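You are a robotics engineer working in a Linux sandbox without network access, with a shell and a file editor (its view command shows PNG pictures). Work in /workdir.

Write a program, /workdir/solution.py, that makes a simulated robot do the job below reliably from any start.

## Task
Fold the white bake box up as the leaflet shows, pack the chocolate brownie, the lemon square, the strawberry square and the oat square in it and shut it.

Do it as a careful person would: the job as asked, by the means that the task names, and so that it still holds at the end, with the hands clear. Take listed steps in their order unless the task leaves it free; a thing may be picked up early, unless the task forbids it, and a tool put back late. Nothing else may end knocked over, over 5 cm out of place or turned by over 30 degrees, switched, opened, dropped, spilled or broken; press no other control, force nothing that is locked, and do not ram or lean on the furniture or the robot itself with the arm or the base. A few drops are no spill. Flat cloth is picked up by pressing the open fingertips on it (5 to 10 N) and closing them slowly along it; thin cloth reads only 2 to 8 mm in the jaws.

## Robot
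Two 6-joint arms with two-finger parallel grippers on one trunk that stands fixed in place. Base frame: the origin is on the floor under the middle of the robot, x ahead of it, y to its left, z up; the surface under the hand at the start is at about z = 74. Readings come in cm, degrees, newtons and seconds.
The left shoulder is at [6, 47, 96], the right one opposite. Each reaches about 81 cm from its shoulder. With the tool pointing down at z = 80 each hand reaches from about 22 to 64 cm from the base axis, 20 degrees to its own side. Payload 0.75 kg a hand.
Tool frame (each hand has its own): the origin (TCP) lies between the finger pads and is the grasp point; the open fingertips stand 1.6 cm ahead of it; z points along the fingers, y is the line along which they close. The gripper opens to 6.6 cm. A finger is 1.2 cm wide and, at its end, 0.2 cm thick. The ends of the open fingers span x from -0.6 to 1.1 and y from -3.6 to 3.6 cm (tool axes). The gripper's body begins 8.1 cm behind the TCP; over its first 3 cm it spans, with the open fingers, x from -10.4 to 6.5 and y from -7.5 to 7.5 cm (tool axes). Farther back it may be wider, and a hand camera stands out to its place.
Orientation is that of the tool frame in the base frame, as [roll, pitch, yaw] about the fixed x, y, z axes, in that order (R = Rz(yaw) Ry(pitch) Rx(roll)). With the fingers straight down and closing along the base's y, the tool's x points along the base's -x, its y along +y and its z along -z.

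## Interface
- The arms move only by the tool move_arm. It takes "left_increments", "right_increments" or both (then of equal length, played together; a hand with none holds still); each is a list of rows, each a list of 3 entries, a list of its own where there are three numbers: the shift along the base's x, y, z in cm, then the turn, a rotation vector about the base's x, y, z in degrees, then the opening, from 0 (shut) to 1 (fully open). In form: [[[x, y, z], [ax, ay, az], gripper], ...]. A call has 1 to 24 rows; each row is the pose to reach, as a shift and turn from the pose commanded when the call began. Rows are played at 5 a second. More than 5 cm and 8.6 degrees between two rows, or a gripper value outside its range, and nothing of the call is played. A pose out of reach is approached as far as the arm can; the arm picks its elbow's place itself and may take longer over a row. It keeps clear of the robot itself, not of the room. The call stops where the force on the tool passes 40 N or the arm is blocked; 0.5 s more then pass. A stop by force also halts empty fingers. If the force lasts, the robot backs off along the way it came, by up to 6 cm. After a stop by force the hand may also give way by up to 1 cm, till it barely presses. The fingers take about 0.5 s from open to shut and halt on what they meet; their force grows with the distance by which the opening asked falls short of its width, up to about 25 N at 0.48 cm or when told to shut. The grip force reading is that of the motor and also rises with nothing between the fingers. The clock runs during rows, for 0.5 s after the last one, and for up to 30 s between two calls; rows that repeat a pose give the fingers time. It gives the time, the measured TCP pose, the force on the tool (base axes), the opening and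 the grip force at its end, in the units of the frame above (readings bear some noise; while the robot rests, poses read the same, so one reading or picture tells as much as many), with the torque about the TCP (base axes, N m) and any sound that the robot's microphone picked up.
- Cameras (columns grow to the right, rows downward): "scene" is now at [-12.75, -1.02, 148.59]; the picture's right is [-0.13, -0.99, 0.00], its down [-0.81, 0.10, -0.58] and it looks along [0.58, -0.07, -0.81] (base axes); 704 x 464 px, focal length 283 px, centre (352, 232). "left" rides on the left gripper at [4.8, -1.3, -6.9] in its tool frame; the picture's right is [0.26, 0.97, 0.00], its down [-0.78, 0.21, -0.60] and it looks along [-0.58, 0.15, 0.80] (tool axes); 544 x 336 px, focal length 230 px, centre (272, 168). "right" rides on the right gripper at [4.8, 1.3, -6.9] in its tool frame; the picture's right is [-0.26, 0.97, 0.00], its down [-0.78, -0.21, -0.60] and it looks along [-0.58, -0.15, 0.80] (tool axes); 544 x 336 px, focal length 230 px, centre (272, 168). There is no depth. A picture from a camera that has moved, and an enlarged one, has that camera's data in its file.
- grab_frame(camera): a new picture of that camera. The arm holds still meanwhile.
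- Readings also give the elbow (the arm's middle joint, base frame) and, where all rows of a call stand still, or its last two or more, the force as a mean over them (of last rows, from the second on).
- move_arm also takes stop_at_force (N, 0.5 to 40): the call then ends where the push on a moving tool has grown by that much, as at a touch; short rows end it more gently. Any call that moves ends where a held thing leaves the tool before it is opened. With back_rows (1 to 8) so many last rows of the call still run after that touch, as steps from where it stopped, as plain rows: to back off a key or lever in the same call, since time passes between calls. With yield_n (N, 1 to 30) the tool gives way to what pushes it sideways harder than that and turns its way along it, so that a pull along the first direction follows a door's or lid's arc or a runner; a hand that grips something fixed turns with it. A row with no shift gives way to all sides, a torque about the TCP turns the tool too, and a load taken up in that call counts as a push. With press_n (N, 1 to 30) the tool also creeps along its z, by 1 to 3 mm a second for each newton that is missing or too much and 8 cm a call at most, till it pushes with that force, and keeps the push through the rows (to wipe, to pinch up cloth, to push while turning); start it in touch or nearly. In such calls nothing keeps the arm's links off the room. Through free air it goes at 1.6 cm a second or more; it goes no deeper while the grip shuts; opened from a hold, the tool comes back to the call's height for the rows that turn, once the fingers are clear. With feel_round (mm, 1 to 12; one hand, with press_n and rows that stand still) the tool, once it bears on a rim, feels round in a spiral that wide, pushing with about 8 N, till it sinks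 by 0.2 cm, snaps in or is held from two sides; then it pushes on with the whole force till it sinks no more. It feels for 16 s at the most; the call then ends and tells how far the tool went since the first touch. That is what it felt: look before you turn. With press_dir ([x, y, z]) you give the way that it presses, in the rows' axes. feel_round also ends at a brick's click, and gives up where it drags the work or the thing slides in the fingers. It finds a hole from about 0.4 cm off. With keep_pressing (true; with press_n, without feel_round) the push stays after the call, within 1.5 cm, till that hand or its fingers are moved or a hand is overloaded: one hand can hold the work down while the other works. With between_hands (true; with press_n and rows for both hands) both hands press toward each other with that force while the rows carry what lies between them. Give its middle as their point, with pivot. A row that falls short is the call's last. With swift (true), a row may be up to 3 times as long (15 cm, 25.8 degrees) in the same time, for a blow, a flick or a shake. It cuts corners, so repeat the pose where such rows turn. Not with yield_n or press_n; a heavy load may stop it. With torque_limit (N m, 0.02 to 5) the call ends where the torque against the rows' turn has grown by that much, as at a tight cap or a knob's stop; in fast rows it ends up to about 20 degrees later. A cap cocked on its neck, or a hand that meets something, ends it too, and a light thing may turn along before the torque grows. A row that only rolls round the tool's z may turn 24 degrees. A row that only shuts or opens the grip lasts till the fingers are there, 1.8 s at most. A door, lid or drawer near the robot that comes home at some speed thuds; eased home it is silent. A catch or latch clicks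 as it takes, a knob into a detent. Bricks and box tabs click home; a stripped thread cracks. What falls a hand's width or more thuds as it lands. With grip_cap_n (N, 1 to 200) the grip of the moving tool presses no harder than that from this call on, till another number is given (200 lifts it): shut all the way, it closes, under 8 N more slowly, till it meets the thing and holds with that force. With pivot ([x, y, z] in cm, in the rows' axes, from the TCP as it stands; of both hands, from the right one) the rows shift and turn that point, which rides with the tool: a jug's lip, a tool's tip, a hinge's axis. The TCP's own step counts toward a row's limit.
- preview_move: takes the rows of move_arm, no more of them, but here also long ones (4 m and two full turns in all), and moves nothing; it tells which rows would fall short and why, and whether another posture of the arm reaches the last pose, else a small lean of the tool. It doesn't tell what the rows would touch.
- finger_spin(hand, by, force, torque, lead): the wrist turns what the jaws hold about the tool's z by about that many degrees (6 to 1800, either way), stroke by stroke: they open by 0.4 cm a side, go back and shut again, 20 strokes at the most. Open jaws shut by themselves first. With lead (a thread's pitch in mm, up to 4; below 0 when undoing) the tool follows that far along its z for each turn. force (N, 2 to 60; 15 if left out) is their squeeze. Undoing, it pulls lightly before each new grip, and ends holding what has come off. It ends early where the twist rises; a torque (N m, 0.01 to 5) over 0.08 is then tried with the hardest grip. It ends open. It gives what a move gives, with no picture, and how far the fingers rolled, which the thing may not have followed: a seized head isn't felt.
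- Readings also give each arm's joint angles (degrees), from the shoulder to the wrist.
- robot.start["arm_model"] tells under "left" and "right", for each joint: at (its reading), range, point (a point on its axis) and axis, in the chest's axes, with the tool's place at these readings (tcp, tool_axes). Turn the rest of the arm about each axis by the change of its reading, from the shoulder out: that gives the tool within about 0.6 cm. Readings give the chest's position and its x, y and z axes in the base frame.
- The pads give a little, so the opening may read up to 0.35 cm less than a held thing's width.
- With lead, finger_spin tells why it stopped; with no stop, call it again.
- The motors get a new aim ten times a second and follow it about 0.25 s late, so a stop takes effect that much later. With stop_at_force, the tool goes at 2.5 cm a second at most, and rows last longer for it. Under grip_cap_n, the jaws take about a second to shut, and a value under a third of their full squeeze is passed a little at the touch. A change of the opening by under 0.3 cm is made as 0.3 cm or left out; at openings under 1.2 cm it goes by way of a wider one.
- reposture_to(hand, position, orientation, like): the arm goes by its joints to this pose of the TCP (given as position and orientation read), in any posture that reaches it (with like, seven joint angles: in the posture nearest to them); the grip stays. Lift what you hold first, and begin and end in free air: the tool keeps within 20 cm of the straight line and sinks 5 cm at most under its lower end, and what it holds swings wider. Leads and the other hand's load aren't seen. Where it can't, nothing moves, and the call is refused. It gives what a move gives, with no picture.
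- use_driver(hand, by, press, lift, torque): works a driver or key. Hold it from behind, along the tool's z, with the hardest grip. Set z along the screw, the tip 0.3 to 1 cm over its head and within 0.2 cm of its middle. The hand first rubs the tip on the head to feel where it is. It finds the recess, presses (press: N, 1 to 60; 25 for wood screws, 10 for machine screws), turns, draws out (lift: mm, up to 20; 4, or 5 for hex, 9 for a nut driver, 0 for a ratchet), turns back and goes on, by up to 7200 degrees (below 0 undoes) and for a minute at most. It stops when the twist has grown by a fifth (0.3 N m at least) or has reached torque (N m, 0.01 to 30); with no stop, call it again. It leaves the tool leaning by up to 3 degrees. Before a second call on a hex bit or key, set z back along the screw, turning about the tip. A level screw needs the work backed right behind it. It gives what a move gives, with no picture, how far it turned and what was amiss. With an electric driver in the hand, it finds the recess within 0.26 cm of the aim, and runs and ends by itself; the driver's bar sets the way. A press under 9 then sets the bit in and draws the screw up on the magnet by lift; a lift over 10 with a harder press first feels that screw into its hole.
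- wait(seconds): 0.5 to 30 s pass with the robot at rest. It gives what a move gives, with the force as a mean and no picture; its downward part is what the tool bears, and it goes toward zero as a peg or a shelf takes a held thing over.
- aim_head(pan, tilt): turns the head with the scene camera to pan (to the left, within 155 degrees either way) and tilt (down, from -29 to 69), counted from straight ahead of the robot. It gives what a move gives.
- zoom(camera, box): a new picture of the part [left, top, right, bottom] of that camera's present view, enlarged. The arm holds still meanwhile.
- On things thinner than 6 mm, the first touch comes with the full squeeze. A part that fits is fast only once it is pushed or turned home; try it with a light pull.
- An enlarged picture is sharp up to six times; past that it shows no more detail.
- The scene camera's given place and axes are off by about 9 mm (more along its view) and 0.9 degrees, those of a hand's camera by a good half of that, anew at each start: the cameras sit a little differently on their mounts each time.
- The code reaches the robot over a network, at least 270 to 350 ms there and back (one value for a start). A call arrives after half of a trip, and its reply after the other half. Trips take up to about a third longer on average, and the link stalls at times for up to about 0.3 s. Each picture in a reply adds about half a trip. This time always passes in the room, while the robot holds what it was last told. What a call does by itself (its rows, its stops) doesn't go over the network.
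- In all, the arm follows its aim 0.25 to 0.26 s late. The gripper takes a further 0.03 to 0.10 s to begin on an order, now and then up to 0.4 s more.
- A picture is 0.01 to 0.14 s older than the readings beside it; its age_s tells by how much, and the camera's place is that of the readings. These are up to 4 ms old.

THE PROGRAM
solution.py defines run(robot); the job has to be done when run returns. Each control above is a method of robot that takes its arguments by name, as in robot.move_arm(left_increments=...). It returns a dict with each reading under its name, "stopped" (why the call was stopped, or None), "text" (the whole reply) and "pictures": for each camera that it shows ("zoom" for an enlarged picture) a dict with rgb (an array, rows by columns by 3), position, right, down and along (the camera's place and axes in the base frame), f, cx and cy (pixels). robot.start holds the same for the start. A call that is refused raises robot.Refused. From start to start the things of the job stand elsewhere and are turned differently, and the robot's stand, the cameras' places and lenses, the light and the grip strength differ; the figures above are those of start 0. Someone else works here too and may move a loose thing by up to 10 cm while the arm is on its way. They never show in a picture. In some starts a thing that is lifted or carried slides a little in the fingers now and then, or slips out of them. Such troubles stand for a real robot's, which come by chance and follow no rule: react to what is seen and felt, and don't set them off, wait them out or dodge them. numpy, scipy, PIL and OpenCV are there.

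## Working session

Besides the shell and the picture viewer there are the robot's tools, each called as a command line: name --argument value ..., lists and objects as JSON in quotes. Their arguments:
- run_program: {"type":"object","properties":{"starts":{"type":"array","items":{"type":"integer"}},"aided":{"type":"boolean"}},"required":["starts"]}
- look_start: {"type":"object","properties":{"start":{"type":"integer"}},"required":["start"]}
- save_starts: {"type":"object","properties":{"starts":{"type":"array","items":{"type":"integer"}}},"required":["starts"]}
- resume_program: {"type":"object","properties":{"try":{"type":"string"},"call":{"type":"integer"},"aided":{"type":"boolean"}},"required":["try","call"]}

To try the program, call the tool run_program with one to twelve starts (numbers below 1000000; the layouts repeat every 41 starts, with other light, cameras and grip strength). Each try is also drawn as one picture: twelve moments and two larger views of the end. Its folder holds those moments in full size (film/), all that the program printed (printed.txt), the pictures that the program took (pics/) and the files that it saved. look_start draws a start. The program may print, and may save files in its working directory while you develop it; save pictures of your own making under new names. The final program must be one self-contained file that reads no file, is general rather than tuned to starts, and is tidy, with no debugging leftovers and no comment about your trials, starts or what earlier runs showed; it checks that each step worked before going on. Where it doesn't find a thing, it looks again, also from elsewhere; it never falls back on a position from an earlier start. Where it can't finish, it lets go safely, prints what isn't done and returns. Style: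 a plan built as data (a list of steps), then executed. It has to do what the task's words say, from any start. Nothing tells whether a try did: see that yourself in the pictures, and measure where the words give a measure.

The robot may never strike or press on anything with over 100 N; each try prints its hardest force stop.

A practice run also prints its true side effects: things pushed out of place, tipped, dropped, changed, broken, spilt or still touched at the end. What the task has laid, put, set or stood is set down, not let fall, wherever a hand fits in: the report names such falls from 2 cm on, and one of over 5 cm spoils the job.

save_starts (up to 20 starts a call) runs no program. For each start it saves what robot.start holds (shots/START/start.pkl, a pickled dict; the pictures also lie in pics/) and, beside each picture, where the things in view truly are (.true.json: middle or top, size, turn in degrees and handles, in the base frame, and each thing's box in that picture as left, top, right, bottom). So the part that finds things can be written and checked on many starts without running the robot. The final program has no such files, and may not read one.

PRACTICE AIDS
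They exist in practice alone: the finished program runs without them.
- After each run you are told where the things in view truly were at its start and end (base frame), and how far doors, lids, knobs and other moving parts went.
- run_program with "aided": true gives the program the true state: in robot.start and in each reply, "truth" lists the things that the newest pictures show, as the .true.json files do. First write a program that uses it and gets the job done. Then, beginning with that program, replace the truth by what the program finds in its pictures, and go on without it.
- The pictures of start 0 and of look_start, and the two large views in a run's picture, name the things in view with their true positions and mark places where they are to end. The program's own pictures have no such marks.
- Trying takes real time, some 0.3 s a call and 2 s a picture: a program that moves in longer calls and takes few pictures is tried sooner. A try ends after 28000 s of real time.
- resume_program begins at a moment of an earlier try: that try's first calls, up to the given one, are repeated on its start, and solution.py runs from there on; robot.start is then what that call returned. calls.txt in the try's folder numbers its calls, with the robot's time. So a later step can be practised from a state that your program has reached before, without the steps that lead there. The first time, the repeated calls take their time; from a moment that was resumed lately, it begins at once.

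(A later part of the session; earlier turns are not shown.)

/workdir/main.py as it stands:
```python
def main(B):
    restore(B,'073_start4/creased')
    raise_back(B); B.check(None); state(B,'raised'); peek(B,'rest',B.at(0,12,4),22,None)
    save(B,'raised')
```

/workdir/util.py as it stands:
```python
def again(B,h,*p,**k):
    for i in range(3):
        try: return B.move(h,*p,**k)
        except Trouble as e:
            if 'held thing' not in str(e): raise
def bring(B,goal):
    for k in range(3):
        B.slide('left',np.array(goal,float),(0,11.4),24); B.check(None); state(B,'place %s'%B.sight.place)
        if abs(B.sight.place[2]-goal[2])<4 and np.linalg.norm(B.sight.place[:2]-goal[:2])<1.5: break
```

View /tmp/m.png

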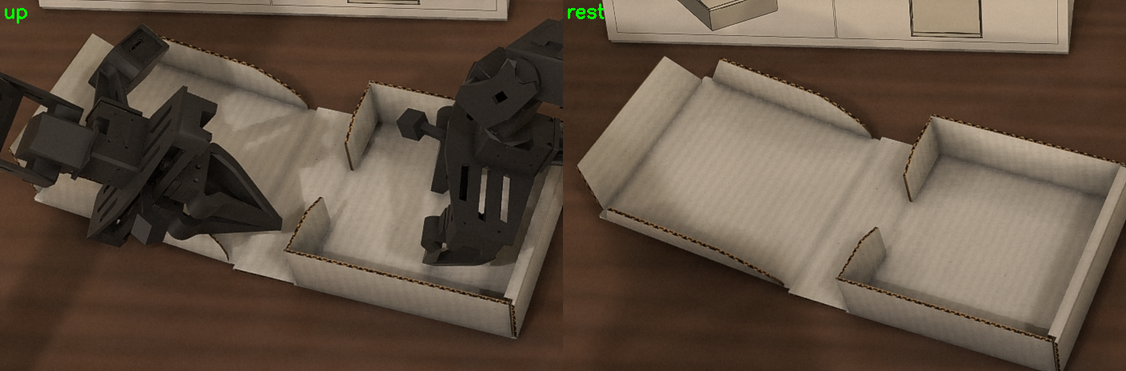

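```bash
cd /workdir; ls; wc -l src/*.py util.py roll.py main.py; cat src/a_base.py src/b_box.py
```

```text
__pycache__
calfit.pkl
dv.py
exp.py
kin.py
last.sh
ld.py
lib1.py
main.py
mk.sh
mock.py
mont.py
old
pics
roll.py
runs
shots
solution.py
src
start0
t1.py
t2.py
t3.py
t4.py
t5.py
t6.py
t7.py
t8.py
t9.py
util.py
vis.py
  165 src/a_base.py
  104 src/b_box.py
  244 src/c_sight.py
  192 src/d_rig.py
   98 src/dev.py
  170 src/e_work.py
  265 src/f_fold.py
   32 src/g_lid.py
    9 util.py
   49 roll.py
    4 main.py
 1332 total
"""Fold the white bake box, pack the four cakes in it and shut it.

Lengths are in cm, forces in N, joint values and rotation vectors in radians,
all other angles in degrees.
"""
from contextlib import suppress
from dataclasses import dataclass, field, replace

import cv2
import numpy as np
from scipy.spatial.transform import Rotation

TABLE = 74.0
UP = np.array([0.0, 0.0, 1.0])


class Trouble(Exception):
    """A step has not worked."""


# --------------------------------------------------------------------------
# Rotations
# --------------------------------------------------------------------------

def unit(v):
    return v / (np.linalg.norm(v, axis=-1, keepdims=True) + 1e-12)


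def rotation(vector):
    return Rotation.from_rotvec(vector).as_matrix()


def rotation_vector(R):
    return Rotation.from_matrix(R).as_rotvec()


def turn(axis, degrees):
    return rotation(unit(np.asarray(axis, float)) * np.radians(degrees))


def angle_between(A, B):
    return np.degrees(np.linalg.norm(rotation_vector(A @ B.T)))


def about_y(a):
    c, s = np.cos(a), np.sin(a)
    return np.array([[c, 0, s], [0, 1, 0], [-s, 0, c]])


def about_z(a):
    c, s = np.cos(a), np.sin(a)
    return np.array([[c, -s, 0], [s, c, 0], [0, 0, 1]])


def heading(degrees):
    return about_z(np.radians(degrees))[:, 0]


def bearing(v):
    return np.degrees(np.arctan2(v[1], v[0]))


def pointing_down(closing):
    """The tool's axes with the fingers straight down and closing along a level direction."""
    return np.column_stack([np.cross(UP, closing), closing, -UP])


def leaning(toward, degrees):
    """The turn that carries the wrist over toward a level direction."""
    return turn(np.cross(UP, toward), degrees)


# --------------------------------------------------------------------------
# The arms
# --------------------------------------------------------------------------

SIDE = {"left": 1, "right": -1}
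UPPER_ARM, ELBOW_OFFSET, FOREARM, HAND = 30.585, np.radians(11.23), 30.0, 19.97
JOINT_LOW = np.radians([-175, -104, 2, -175, -105, -175])
JOINT_HIGH = np.radians([175, 70, 178, 175, 126, 175])
FULL_GAP = 6.6


def shoulder(hand):
    return np.array([6.0, 47.0 * SIDE[hand], 96.0])


def chain(hand, q):
    """The TCP, the tool's axes, and each joint's axis and a point on it."""
    s, root = SIDE[hand], shoulder(hand)
    waist = about_z(-s * q[0])
    elbow = root + waist @ about_y(q[1] + ELBOW_OFFSET)[:, 2] * UPPER_ARM
    forearm = waist @ about_y(q[1] + q[2])
    wrist = elbow + forearm[:, 2] * FOREARM
    rolled = forearm @ about_z(-s * q[3])
    R = rolled @ about_y(q[4]) @ about_z(-s * q[5])
    axes = np.array([-s * UP, waist[:, 1], waist[:, 1], -s * forearm[:, 2], rolled[:, 1], -s * R[:, 2]])
    return wrist + R[:, 2] * HAND, R, axes, np.array([root, root, elbow, wrist, wrist, wrist])


def forward(hand, q):
    return chain(hand, q)[:2]


def inverse(hand, p, R, near=np.array([0, 0, 0, 0, 1.5, 0])):
    """The joint values for a tool pose, with the elbow up and the wrist nearest to a posture."""
    s, d = SIDE[hand], p - R[:, 2] * HAND - shoulder(hand)
    span = np.clip(np.linalg.norm(d), 1.0, UPPER_ARM + FOREARM - 1e-3)
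    slope = np.arctan2(np.hypot(d[0], d[1]), d[2])
    q1 = -s * np.arctan2(d[1], d[0])
    q2 = slope - np.arccos((UPPER_ARM ** 2 + span ** 2 - FOREARM ** 2) / (2 * UPPER_ARM * span)) - ELBOW_OFFSET
    q3 = slope + np.arccos((FOREARM ** 2 + span ** 2 - UPPER_ARM ** 2) / (2 * FOREARM * span)) - q2
    M = (about_z(-s * q1) @ about_y(q2 + q3)).T @ R
    bend, roll, spin = np.arccos(np.clip(M[2, 2], -1, 1)), np.arctan2(M[1, 2], M[0, 2]), np.arctan2(M[2, 1], -M[2, 0])
    wrists = np.array([[-s * roll, bend, -s * spin], [-s * (roll + np.pi), -bend, -s * (spin + np.pi)]])
    change = (wrists - near[3:] + np.pi) % (2 * np.pi) - np.pi
    return np.r_[q1, q2, q3, near[3:] + change[np.argmin(np.abs(change).sum(1))]]


def gravity_torques(hand, q):
    """What the links' weight puts on each joint, in N m."""
    tcp, _, axes, points = chain(hand, q)
    root, elbow, wrist = points[1:4]
    links = [(0.79, root + 0.7 * (elbow - root), 2), (0.32, elbow + 0.35 * (wrist - elbow), 3),
             (0.41, elbow + 0.83 * (wrist - elbow), 4), (0.115, wrist + 0.23 * (tcp - wrist), 5),
             (0.6, wrist + 0.65 * (tcp - wrist), 6)]
    torques = np.zeros(6)
    for mass, middle, joints in links:
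        torques[:joints] -= 0.0981 * mass * np.cross(axes, middle - points)[:joints, 2]
    return torques


def fingertip(side, width):
    """A fingertip (side -1 or 1), or the point between them (0), in the tool's frame."""
    return np.array([0.25, side * width / 2, 1.6])


def finger_edges(side):
    """Points along the four edges of a finger (or of both, shut: side 0), from its tip, in the tool's axes."""
    return np.array([(x * (0.6 + 0.25 * h), y * (0.2 + 0.38 * h) * (y * side >= 0), -h)
                     for h in np.arange(0, 5.5, 0.1) for x in (-1, 1) for y in (-1, 1)])


def hand_spheres(hand, width):
    """Balls (x, y, z, radius) that fill the gripper above its fingers, in the tool's frame."""
    balls = [(0, y, -9.8, 2.5) for y in (-5.4, -2.7, 0, 2.7, 5.4)]
    balls += [(0.2, s * (width / 2 + 1.3), -5.6, 2.4) for s in (-1, 1)]
    balls += [(0, 0, -13, 4), (0, 0, -16.5, 3.6), (0, 0, -20, 3.8), (-7.8, 0, -10.6, 3.2), (-4.2, 0, -12.5, 2.4),
              (5.0, -1.3 * SIDE[hand], -7.4, 1.8)]
    return np.array(balls, float)


def finger_spheres(width):
    return np.array([(0.25, s * (width / 2 + 0.5 * r), z, r) for s in (-1, 1)
                     for z, r in ((1.0, 0.6), (-0.2, 1.0), (-1.7, 1.5), (-3.4, 2.0))])


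def arm_spheres(hand, q, width):
    """Balls that fill a whole arm, in the base frame; the fingers' eight come first."""
    tcp, R, _, points = chain(hand, q)
    balls = np.vstack([finger_spheres(width), hand_spheres(hand, width)])
    balls[:, :3] = balls[:, :3] @ R.T + tcp
    links = [np.c_[np.linspace(a, b, 8), np.full(8, r)] for a, b, r in ((*points[2:4], 4.0), (*points[1:3], 5.0))]
    return np.vstack([balls, *links])


# --------------------------------------------------------------------------
# The box: x runs across it, y from its front to the lid, the origin lies
# under the middle of its floor
# --------------------------------------------------------------------------

CARD = 0.3


@dataclass
class Panel:
    """A part of the flat blank."""
    parent: str     # the panel that it hangs on
    crease: tuple   # the middle of that crease
    out: tuple      # the way from the crease to the panel's far edge
    outline: list
    cut: list       # which sides of the outline are cut edges

    def __post_init__(self):
        self.crease, self.out = np.array([*self.crease, 0.0]), np.array([*self.out, 0.0])
        self.outline = np.array(self.outline, float)
        self.axis = np.cross(self.out, UP)
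        self.length = ((self.outline - self.crease[:2]) @ self.out[:2]).max()
        self.hull = cv2.convexHull(np.float32(self.outline))[:, 0].astype(float)

    def beyond(self, points):
        """How far points of the panel's plane lie outside it; less than zero inside."""
        out = unit(np.roll(self.hull, -1, 0) - self.hull)[:, ::-1] * [1, -1]
        return ((points[:, None, :2] - self.hull) * out).sum(2).max(1)


def blank_panels():
    def whole(half):
        return half + [(-x, y) for x, y in half[::-1]]

    inner = [(7.9, -14.25), (7.65, -18.9), (6.2, -18.9), (6.0, -19.2), (3.0, -19.2), (2.8, -18.9)]
    panels = {
        "floor": Panel(None, (0, 0), (0, 1), whole([(8.15, -8.65), (8.15, 8.65)]), []),
        "front wall": Panel("floor", (0, -8.65), (0, -1), whole([(8.3, -8.65), (8.3, -13.55)]), [0, 2]),
        "wall top": Panel("front wall", (0, -13.55), (0, -1), whole([(7.9, -13.55), (7.9, -14.25)]), []),
        "inner wall": Panel("wall top", (0, -14.25), (0, -1), whole(inner), [0, 1, 3, 5, 7, 9, 10]),
        "back wall": Panel("floor", (0, 8.65), (0, 1), whole([(8.15, 8.65), (8.15, 13.65)]), [0, 2]),
        "lid": Panel("back wall", (0, 13.65), (0, 1), whole([(7.75, 13.65), (7.75, 29.95)]), []),
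        "lid flap": Panel("lid", (0, 29.95), (0, 1), whole([(7.25, 29.95), (6.05, 34.05)]), [0, 1, 2]),
    }
    side = [(8.15, -8.4), (13, -8.4), (13, 8.4), (8.15, 8.4)]
    front_ear = [(8.5, -8.4), (8.5, -14.25), (11.9, -14.25), (12.85, -12.2), (12.85, -8.4)]
    back_ear = [(8.5, 8.4), (8.5, 14.1), (11.9, 14.1), (12.85, 12.1), (12.85, 8.4)]
    wing = [(7.75, 14.3), (8.6, 14.4), (9.3, 14.9), (10.3, 15.9), (11.8, 18.8), (11.8, 27.7), (7.75, 29.3)]
    for name, s in (("left", -1), ("right", 1)):
        flip = np.array([s, 1])
        panels[f"{name} side"] = Panel("floor", (8.15 * s, 0), (s, 0), side * flip, [1])
        panels[f"{name} front ear"] = Panel(f"{name} side", (10.7 * s, -8.4), (0, -1), front_ear * flip, [0, 1, 2, 3])
        panels[f"{name} back ear"] = Panel(f"{name} side", (10.7 * s, 8.4), (0, 1), back_ear * flip, [0, 1, 2, 3])
        panels[f"{name} lid wing"] = Panel("lid", (7.75 * s, 23.2), (s, 0), wing * flip, [2, 3, 4, 5])
    return panels


def cut_edge_points(spacing=0.35):
    """Points along the blank's cut edges and slots: place, outward direction and panel number."""
    points = []
    for number, panel in enumerate(PANELS.values()):
        for k in panel.cut:
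            a, b = panel.outline[k], panel.outline[(k + 1) % len(panel.outline)]
            length = np.linalg.norm(b - a)
            out = np.array([b[1] - a[1], a[0] - b[0]]) / length
            out *= np.sign(out @ (a - panel.outline.mean(0)))
            for u in np.linspace(0.2, length - 0.2, max(2, int(length / spacing))):
                points.append((*(a + (b - a) * u / length), 0, *out, 0, number))
    for x in np.arange(3.0, 6.1, spacing):
        points += [(s * x, y, 0, 0, out, 0, 0) for s in (-1, 1) for y, out in ((-7.7, -1), (-8.15, 1))]
    points = np.array(points)
    return points[:, :3], points[:, 3:6], points[:, 6].astype(int)


def lineage(name):
    return [name] + lineage(PANELS[name].parent) if name else []


PANELS = blank_panels()
NUMBER = {name: k for k, name in enumerate(PANELS)}
CARRIES = np.array([[other in lineage(name) for other in PANELS] for name in PANELS])
EDGE_POINT, EDGE_OUT, EDGE_PANEL = cut_edge_points()


def panel_frames(folds):
    """Each panel's turn and shift from the flat blank's mid-plane into the box's frame."""
    R, t = np.tile(np.eye(3), (len(PANELS), 1, 1)), np.tile(UP * CARD / 2, (len(PANELS), 1))
    bends = rotation(np.array([p.axis for p in PANELS.values()]) * np.radians(folds)[:, None])
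    for k, panel in enumerate(PANELS.values()):
        if panel.parent:
            j = NUMBER[panel.parent]
            R[k], t[k] = R[j] @ bends[k], t[j] + R[j] @ (panel.crease - bends[k] @ panel.crease)
    return R, t


def hidden_by_panels(points, owners, eye, frames):
    hidden = np.zeros(len(points), bool)
    for k, (panel, R, t) in enumerate(zip(PANELS.values(), *frames)):
        a, b = (eye - t) @ R, (points - t) @ R
        crossing = np.flatnonzero((a[2] * b[:, 2] < 0) & (owners != k))
        at = a[:2] + (b[crossing, :2] - a[:2]) * (a[2] / (a[2] - b[crossing, 2]))[:, None]
        hidden[crossing] |= panel.beyond(at) < 0
    return hidden
```

```bash
cd /workdir; cat src/d_rig.py src/e_work.py
```

```text
# --------------------------------------------------------------------------
# Moving the arms
# --------------------------------------------------------------------------

STIFFNESS = np.array([155, 286, 450, 68, 76, 40])        # of the joints, N m per radian
FRICTION = np.array([0.13, 0.45, 0.42, 0.15, 0.2, 0.12])  # how far they lag, degrees


@dataclass
class Pose:
    """Where a fingertip (side -1 or 1) or the point between the two (0) is to be."""
    tip: np.ndarray
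    R: np.ndarray
    gap: float = FULL_GAP   # the opening that is asked for
    side: int = 0
    width: float = None     # the opening to expect, where the fingers meet something
    push: np.ndarray = field(default_factory=lambda: np.zeros(3))

    @property
    def opening(self):
        return self.gap if self.width is None else self.width

    @property
    def tcp(self):
        return self.tip - self.R @ fingertip(self.side, self.opening)

    def but(self, **changes):
        return replace(self, **changes)

    def shifted(self, by):
        return replace(self, tip=self.tip + by)

    def toward(self, goal, share):
        """The pose that share of the way to the goal; the goal's fingertip goes straight."""
        def blend(a, b):
            return a + (b - a) * share

        start = self.tcp + self.R @ fingertip(goal.side, self.opening)
        gap = blend(self.gap, goal.gap) if self.gap and goal.gap else goal.gap
        return Pose(blend(start, goal.tip), rotation(rotation_vector(goal.R @ self.R.T) * share) @ self.R, gap,
                    goal.side, blend(self.opening, goal.opening), blend(self.push, goal.push))


class Arm:
    """One arm's readings and commands. Commands lead the wanted pose by what the joints lag and sag."""

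    def __init__(self, hand, sight, reply):
        self.hand, self.sight = hand, sight
        self.direction, self.extra, self.trim = np.zeros(6), np.zeros(6), np.zeros((2, 6))
        self.read(reply)
        self.anchor(FULL_GAP)

    def read(self, reply):
        R = Rotation.from_euler("xyz", reply[f"{self.hand}_orientation"], degrees=True).as_matrix()
        joints = np.radians(np.delete(reply[f"{self.hand}_joint angles"], 2))
        self.q_read = inverse(self.hand, np.array(reply[f"{self.hand}_position"]), R, joints)
        self.width, self.grip = reply[f"{self.hand}_width"], reply[f"{self.hand}_gripper_force"]
        self.force = np.array(reply[f"{self.hand}_ft_force"])

    @property
    def q(self):
        return self.q_read + self.sight.offsets(self.hand)

    def now(self, side=0):
        tcp, R = forward(self.hand, self.q)
        return Pose(tcp + R @ fingertip(side, self.width), R, self.width, side)

    def anchor(self, gap):
        """Start anew from where the arm stands, when its last command is not known."""
        self.wanted, self.q_wanted, self.adrift = self.now().but(gap=gap, width=self.width), self.q, True
        self.command = forward(self.hand, self.q_read)

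    def command_for(self, pose):
        """The TCP pose to command next in order to come to a pose."""
        q = inverse(self.hand, pose.tcp, pose.R, self.q_wanted)
        reversal = 0.005 if pose.push.any() else 0.0005
        direction = np.clip(self.direction + (q - self.q_wanted) / reversal, -1, 1)
        self.direction, self.extra = direction, self.extra * (direction * self.direction > 0)
        self.wanted, self.q_wanted = pose, q
        weight, (_, _, axes, points) = gravity_torques(self.hand, q), chain(self.hand, q)
        load = np.cross(axes, (pose.tip - points) / 100) @ pose.push
        lag = np.radians(FRICTION + [0, 0.09 * abs(weight - load)[1], 0, 0, 0, 0]) + self.trim[0]
        lag *= np.interp(np.linalg.norm(pose.push), [0, 12], [1, 0.35])
        lead = lag * self.direction + self.trim[1] + self.extra + (load - weight) / STIFFNESS
        lead[1] += np.radians(0.075 * (weight[1] - 5.6))
        return forward(self.hand, q - self.sight.offsets(self.hand) + lead)

    def learn(self, q_before):
        """After a move through free air, correct the lead by a part of what was missed."""
        moved = abs(self.q - q_before) > np.radians(1.0)
        self.trim += 0.15 * moved * np.clip(self.q_wanted - self.q, -0.01, 0.01) * [self.direction, np.ones(6)]

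    def make_up(self):
        """Let the next command make up for what the joints have missed."""
        missed = self.q_wanted - self.q
        self.extra = (self.extra + missed) * (missed * self.direction > 0)
        self.q_wanted = self.q

    def side_force(self):
        """The force across the fingers, told from how far the wrist is bent out of its command."""
        q, (tcp, R, axes, points) = self.q_read, chain(self.hand, self.q)
        bent = inverse(self.hand, *self.command, q) - q - np.radians(FRICTION) * self.direction - self.trim[1]
        torques = STIFFNESS * bent + gravity_torques(self.hand, self.q)
        levers = np.cross(axes, (tcp + R @ fingertip(0, 0) - points) / 100)
        return -np.linalg.solve([levers[3], levers[4], R[:, 2]], [torques[3], torques[4], 0])


class Rig:
    """The robot's controls, in true coordinates."""

    def __init__(self, robot):
        self.robot, self.sight, self.reply = robot, Sight(), robot.start
        self.arms = {hand: Arm(hand, self.sight, robot.start) for hand in SIDE}

    def take(self, reply):
        self.reply = reply
        for arm in self.arms.values():
            arm.read(reply)
        return reply

    def shot(self, hand=None):
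        camera = hand or "scene"
        return Shot(self.robot.grab_frame(camera=camera)["pictures"][camera], hand, self.arms)

    def close_up(self, overview, points):
        """An enlarged scene picture that shows these points."""
        R, p = self.sight.camera(overview)
        uv, size = overview.pixels((points - p) @ R), np.array(overview.grey.shape[::-1])
        half = size * min(0.5, max(((uv.max(0) - uv.min(0)) / 2 + 6) / size))
        middle = np.clip((uv.max(0) + uv.min(0)) / 2, half, size - half)
        reply = self.robot.zoom(camera="scene", box=[*(middle - half), *(middle + half)])
        return Shot(reply["pictures"]["zoom"], None, self.arms)

    def settle(self, hand):
        """Make an arm's commanded pose known again. It has to be in free air."""
        arm = self.arms[hand]
        if arm.adrift:
            p, R = forward(hand, arm.q_read)
            angles = Rotation.from_matrix(R).as_euler("xyz", degrees=True)
            self.take(self.robot.reposture_to(hand=hand, position=list(p), orientation=list(angles),
                                              like=self.reply[f"{hand}_joint angles"]))
            arm.anchor(arm.wanted.gap)
            arm.command, arm.adrift = (p, R), False

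    def move(self, paths, step=2.5, spin=6.0, jaw=3.0, hold=1, free=False, **options):
        """Take one or both hands through lists of poses.

        A row shifts by at most step, turns by at most spin and changes the opening by at most jaw.
        """
        arms = [self.arms[hand] for hand in paths]
        before, rows = [arm.q for arm in arms], [[(*arm.command, None) for arm in arms]]
        for goals in zip(*paths.values()):
            starts = [arm.wanted for arm in arms]
            count = max(max(np.linalg.norm(a.tcp - b.tcp) / step, angle_between(a.R, b.R) / spin,
                            abs(a.opening - b.opening) / jaw, np.linalg.norm(a.push - b.push) / 8, 0.1)
                        for a, b in zip(starts, goals))
            for share in np.linspace(0, 1, int(np.ceil(count)) + 1)[1:]:
                poses = [a.toward(b, share) for a, b in zip(starts, goals)]
                rows += self.split(rows[-1], [(*arm.command_for(pose), pose.gap) for arm, pose in zip(arms, poses)])
            for arm, goal in zip(arms, goals):
                arm.wanted = goal
        rows = rows[1:] + rows[-1:] * hold
        for first in range(0, len(rows), 24):
            self.play(arms, rows[first:first + 24], options)
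        if free:
            for arm, q in zip(arms, before):
                arm.learn(q)

    @staticmethod
    def split(last, row):
        """Rows that lead on to the given one within the limits of a row."""
        count = int(np.ceil(max(max(np.linalg.norm(b[0] - a[0]) / 4.9, angle_between(a[1], b[1]) / 8.4, 0.1)
                                for a, b in zip(last, row))))
        return [[(a[0] + (b[0] - a[0]) * u, rotation(rotation_vector(b[1] @ a[1].T) * u) @ a[1], b[2])
                 for a, b in zip(last, row)] for u in np.linspace(0, 1, count + 1)[1:]]

    def play(self, arms, rows, options):
        increments = {}
        for arm, own in zip(arms, zip(*rows)):
            p0, R0 = arm.command
            increments[f"{arm.hand}_increments"] = [
                [list(p - p0), list(np.degrees(rotation_vector(R @ R0.T))), float(np.clip(gap / FULL_GAP, 0, 1))]
                for p, R, gap in own]
            arm.command = own[-1][:2]
        reply = self.take(self.robot.move_arm(**increments, **options))
        if reply["stopped"] or "as far as" in reply["text"]:
            for arm, (_, _, gap) in zip(arms, rows[-1]):
                arm.anchor(gap)
                arm.adrift = "is now the measured one" not in reply["text"]
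            raise Trouble(f"a move ended early ({reply['stopped'] or 'out of reach'})")


# --------------------------------------------------------------------------
# The bench
# --------------------------------------------------------------------------

PLATFORM_FRONT, PLATFORM_TOP = 16.5, 83.3
REST = {hand: Pose(np.array([24.0, 58.0 * s, 101.0]), pointing_down(heading(90 + 32 * s)), FULL_GAP)
        for hand, s in SIDE.items()}


def posture(hand, pose):
    """The joint values for a pose, with the hand not flipped over."""
    q = inverse(hand, pose.tcp, pose.R, np.array([0, 0, 0, 0, 1.5, 0]))
    if q[4] < 0:
        q[3:] = (np.array([q[3] + np.pi, -q[4], q[5] + np.pi]) + np.pi) % (2 * np.pi) - np.pi
    return q


def slack(hand, pose):
    """How far (degrees) the arm stays from its joints' ends and from a straight wrist in a pose."""
    q = posture(hand, pose)
    if np.linalg.norm(forward(hand, q)[0] - pose.tcp) > 0.05:
        return -30.0
    return np.degrees(min(*(q - JOINT_LOW), *(JOINT_HIGH - q), q[2] - 0.4, q[4] - 0.25, 2.5 - abs(q[3])))


class Bench:
    def __init__(self, robot):
        self.rig = Rig(robot)
        self.sight, self.arms = self.rig.sight, self.rig.arms
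        self.overview = None

    # ---- the box's frame

    def axes(self):
        return about_z(np.radians(self.sight.place[2]))

    def at(self, x, y, z=0.0):
        return np.array([*self.sight.place[:2], TABLE]) + self.axes() @ [x, y, z]

    def way(self, x, y):
        return self.axes() @ [x, y, 0.0]

    def on(self, name, point, folds={}):
        """A point of a panel (given on the flat blank) and the panel's axes, as it stands or with other folds."""
        angles = [folds.get(other, self.sight.fold(other)) for other in PANELS]
        R, t = (part[NUMBER[name]] for part in panel_frames(angles))
        return self.at(*(R @ point + t)), self.axes() @ R

    def corners(self):
        return np.array([self.at(*(R @ [*corner, 0] + t)) for panel, R, t in
                         zip(PANELS.values(), *panel_frames(self.sight.folds)) for corner in panel.hull])

    def clearance(self, hand, pose, but=()):
        """How far the gripper's body stays from the box in a pose, leaving some panels aside."""
        balls = hand_spheres(hand, pose.opening)
        middles, gaps = (balls[:, :3] @ pose.R.T + pose.tcp - self.at(0, 0)) @ self.axes(), []
        for (name, panel), R, t in zip(PANELS.items(), *panel_frames(self.sight.folds)):
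            if not set(lineage(name)) & set(but):
                local = (middles - t) @ R
                gaps.append(np.hypot(np.maximum(panel.beyond(local), 0), local[:, 2]) - balls[:, 3])
        return np.min(gaps) - CARD / 2

    # ---- moving

    def move(self, hand, *poses, **options):
        self.rig.move({hand: poses}, **options)

    def home_in(self, hand, within=0.2):
        """Bring a hand that bears little or no load closer to where it was sent."""
        arm = self.arms[hand]
        for _ in range(3):
            if np.linalg.norm(arm.now().tcp - arm.wanted.tcp) > within:
                arm.make_up()
                self.move(hand, arm.wanted)

    def travel(self, hand, goal, height=None):
        """Go up, over by the joints and down to a pose."""
        arm, height = self.arms[hand], height or self.corners()[:, 2].max() - TABLE + 3
        start, arm.extra = arm.wanted.but(push=np.zeros(3)), np.zeros(6)
        top = max(TABLE + height, min(start.tip[2], goal.tip[2]))
        start, over = (pose.shifted(UP * max(0.0, top - pose.tip[2])) for pose in (start, goal))
        if arm.adrift:
            self.move(hand, start)
            self.rig.settle(hand)
        a, b = inverse(hand, start.tcp, start.R, arm.q_wanted), posture(hand, over)
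        path = []
        for share in np.linspace(0, 1, int(np.degrees(abs(b - a).max()) / 6) + 2):
            tcp, R = forward(hand, a + (b - a) * share)
            tip = tcp + R @ fingertip(0, 0)
            tip[2] = max(tip[2], min(top, start.tip[2], over.tip[2]))
            path.append(Pose(tip, R, goal.gap if share > 0.3 else start.gap))
        self.move(hand, *path, goal, step=4.5, spin=8.0, hold=2, free=True)

    # ---- looking

    def look(self, hand=None):
        shot = self.rig.shot(hand) if hand else self.rig.close_up(self.overview, self.corners())
        self.last_shot = shot
        return self.sight.see(shot)

    def find_box(self):
        self.rig.take(self.rig.robot.aim_head(pan=0, tilt=52))
        for hand in SIDE:
            self.travel(hand, REST[hand], 24)
        self.overview = self.rig.shot()
        self.sight.search(self.overview)
        if not self.look():
            raise Trouble("the box was not found")

    def viewpoints(self, hand, count):
        """Varied poses from which a hand's camera sees much of the blank's outline."""
        lens = Shot(self.rig.robot.start["pictures"][hand], hand, {h: Arm(h, self.sight, self.rig.robot.start) for h in SIDE})
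        edges = np.array([self.at(*point) for point in EDGE_POINT])
        random, poses = np.random.default_rng(1), []
        for _ in range(4000):
            R = leaning(heading(random.uniform(0, 360)), random.uniform(0, 35)) @ pointing_down(heading(random.uniform(0, 360)))
            pose = Pose(np.array([random.uniform(24, 48), random.uniform(-25, 55), TABLE + random.uniform(7, 17)]), R)
            seen = ((edges - pose.tcp) @ R - lens.p) @ lens.R
            uv = lens.pixels(seen)
            shown = (uv > 10).all(1) & (uv < [534, 115]).all(1) & (seen[:, 2] < 40)
            if shown.sum() < 110 or slack(hand, pose) < 6:
                continue
            balls = arm_spheres(hand, posture(hand, pose), FULL_GAP)
            if (balls[:, 0] + balls[:, 3]).max() < 54 and (balls[:21, 0] - balls[:21, 3]).min() > PLATFORM_FRONT + 2:
                poses.append(pose)
        joints = np.array([posture(hand, pose) for pose in poses]) * [3, 2, 2, 1.5, 1.5, 1]
        chosen = [0]
        while len(chosen) < min(count, len(poses)):
            chosen.append(np.argmax(np.linalg.norm(joints[:, None] - joints[chosen], axis=2).min(1)))
        return [poses[k] for k in sorted(chosen, key=lambda k: joints[k, 5])]

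    def calibrate(self):
        """Learn the arms' and cameras' errors from views of the flat blank."""
        shots, fresh = [self.last_shot], Sight()
        fresh.expect_place(self.sight.place, 2.0)
        for hand in SIDE:
            for pose in self.viewpoints(hand, 10):
                self.travel(hand, pose, 12)
                if self.look(hand):
                    shots.append(self.last_shot)
            self.travel(hand, REST[hand], 24)
        self.sight.x, self.sight.P, _ = fresh.refine(shots, self.sight.x)

    # ---- sliding the box

    def slide(self, hand, goal, spot, force=18):
        """Press both fingertips on a spot of the box and take it to a place (x, y, yaw).

        The box only turns with the fingers while it slides, so a short way is made longer by a detour.
        """
        start = self.sight.place
        spare = max(0.0, abs(goal[2] - start[2]) / 1.5 - np.linalg.norm((goal - start)[:2])) / 2
        places = [start, (start + goal) / 2 + [0, spare, 0], goal]

        def pose_at(place):
            box = about_z(np.radians(place[2]))
            return Pose(np.array([*place[:2], TABLE]) + box @ [*spot, CARD], pointing_down(-box[:, 0]))

        poses = [pose_at(place) for place in places]
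        self.travel(hand, poses[0].shifted(UP * 3))
        self.move(hand, poses[0].shifted(UP * 0.3), poses[0].but(push=-force * UP), step=1.2)
        path = []
        for a, b in zip(poses, poses[1:]):
            push = force * (0.45 * unit(b.tip - a.tip) - UP)
            path += [a.but(push=push), b.but(push=push)]
        self.move(hand, *path, poses[-1].but(push=-force * UP), step=1.5, spin=3, hold=2)
        state(self, 'slid', hand)
        self.move(hand, poses[-1].shifted(UP * 0.5), poses[-1].shifted(UP * 8))
        self.sight.expect_place(goal, 1.0)
```

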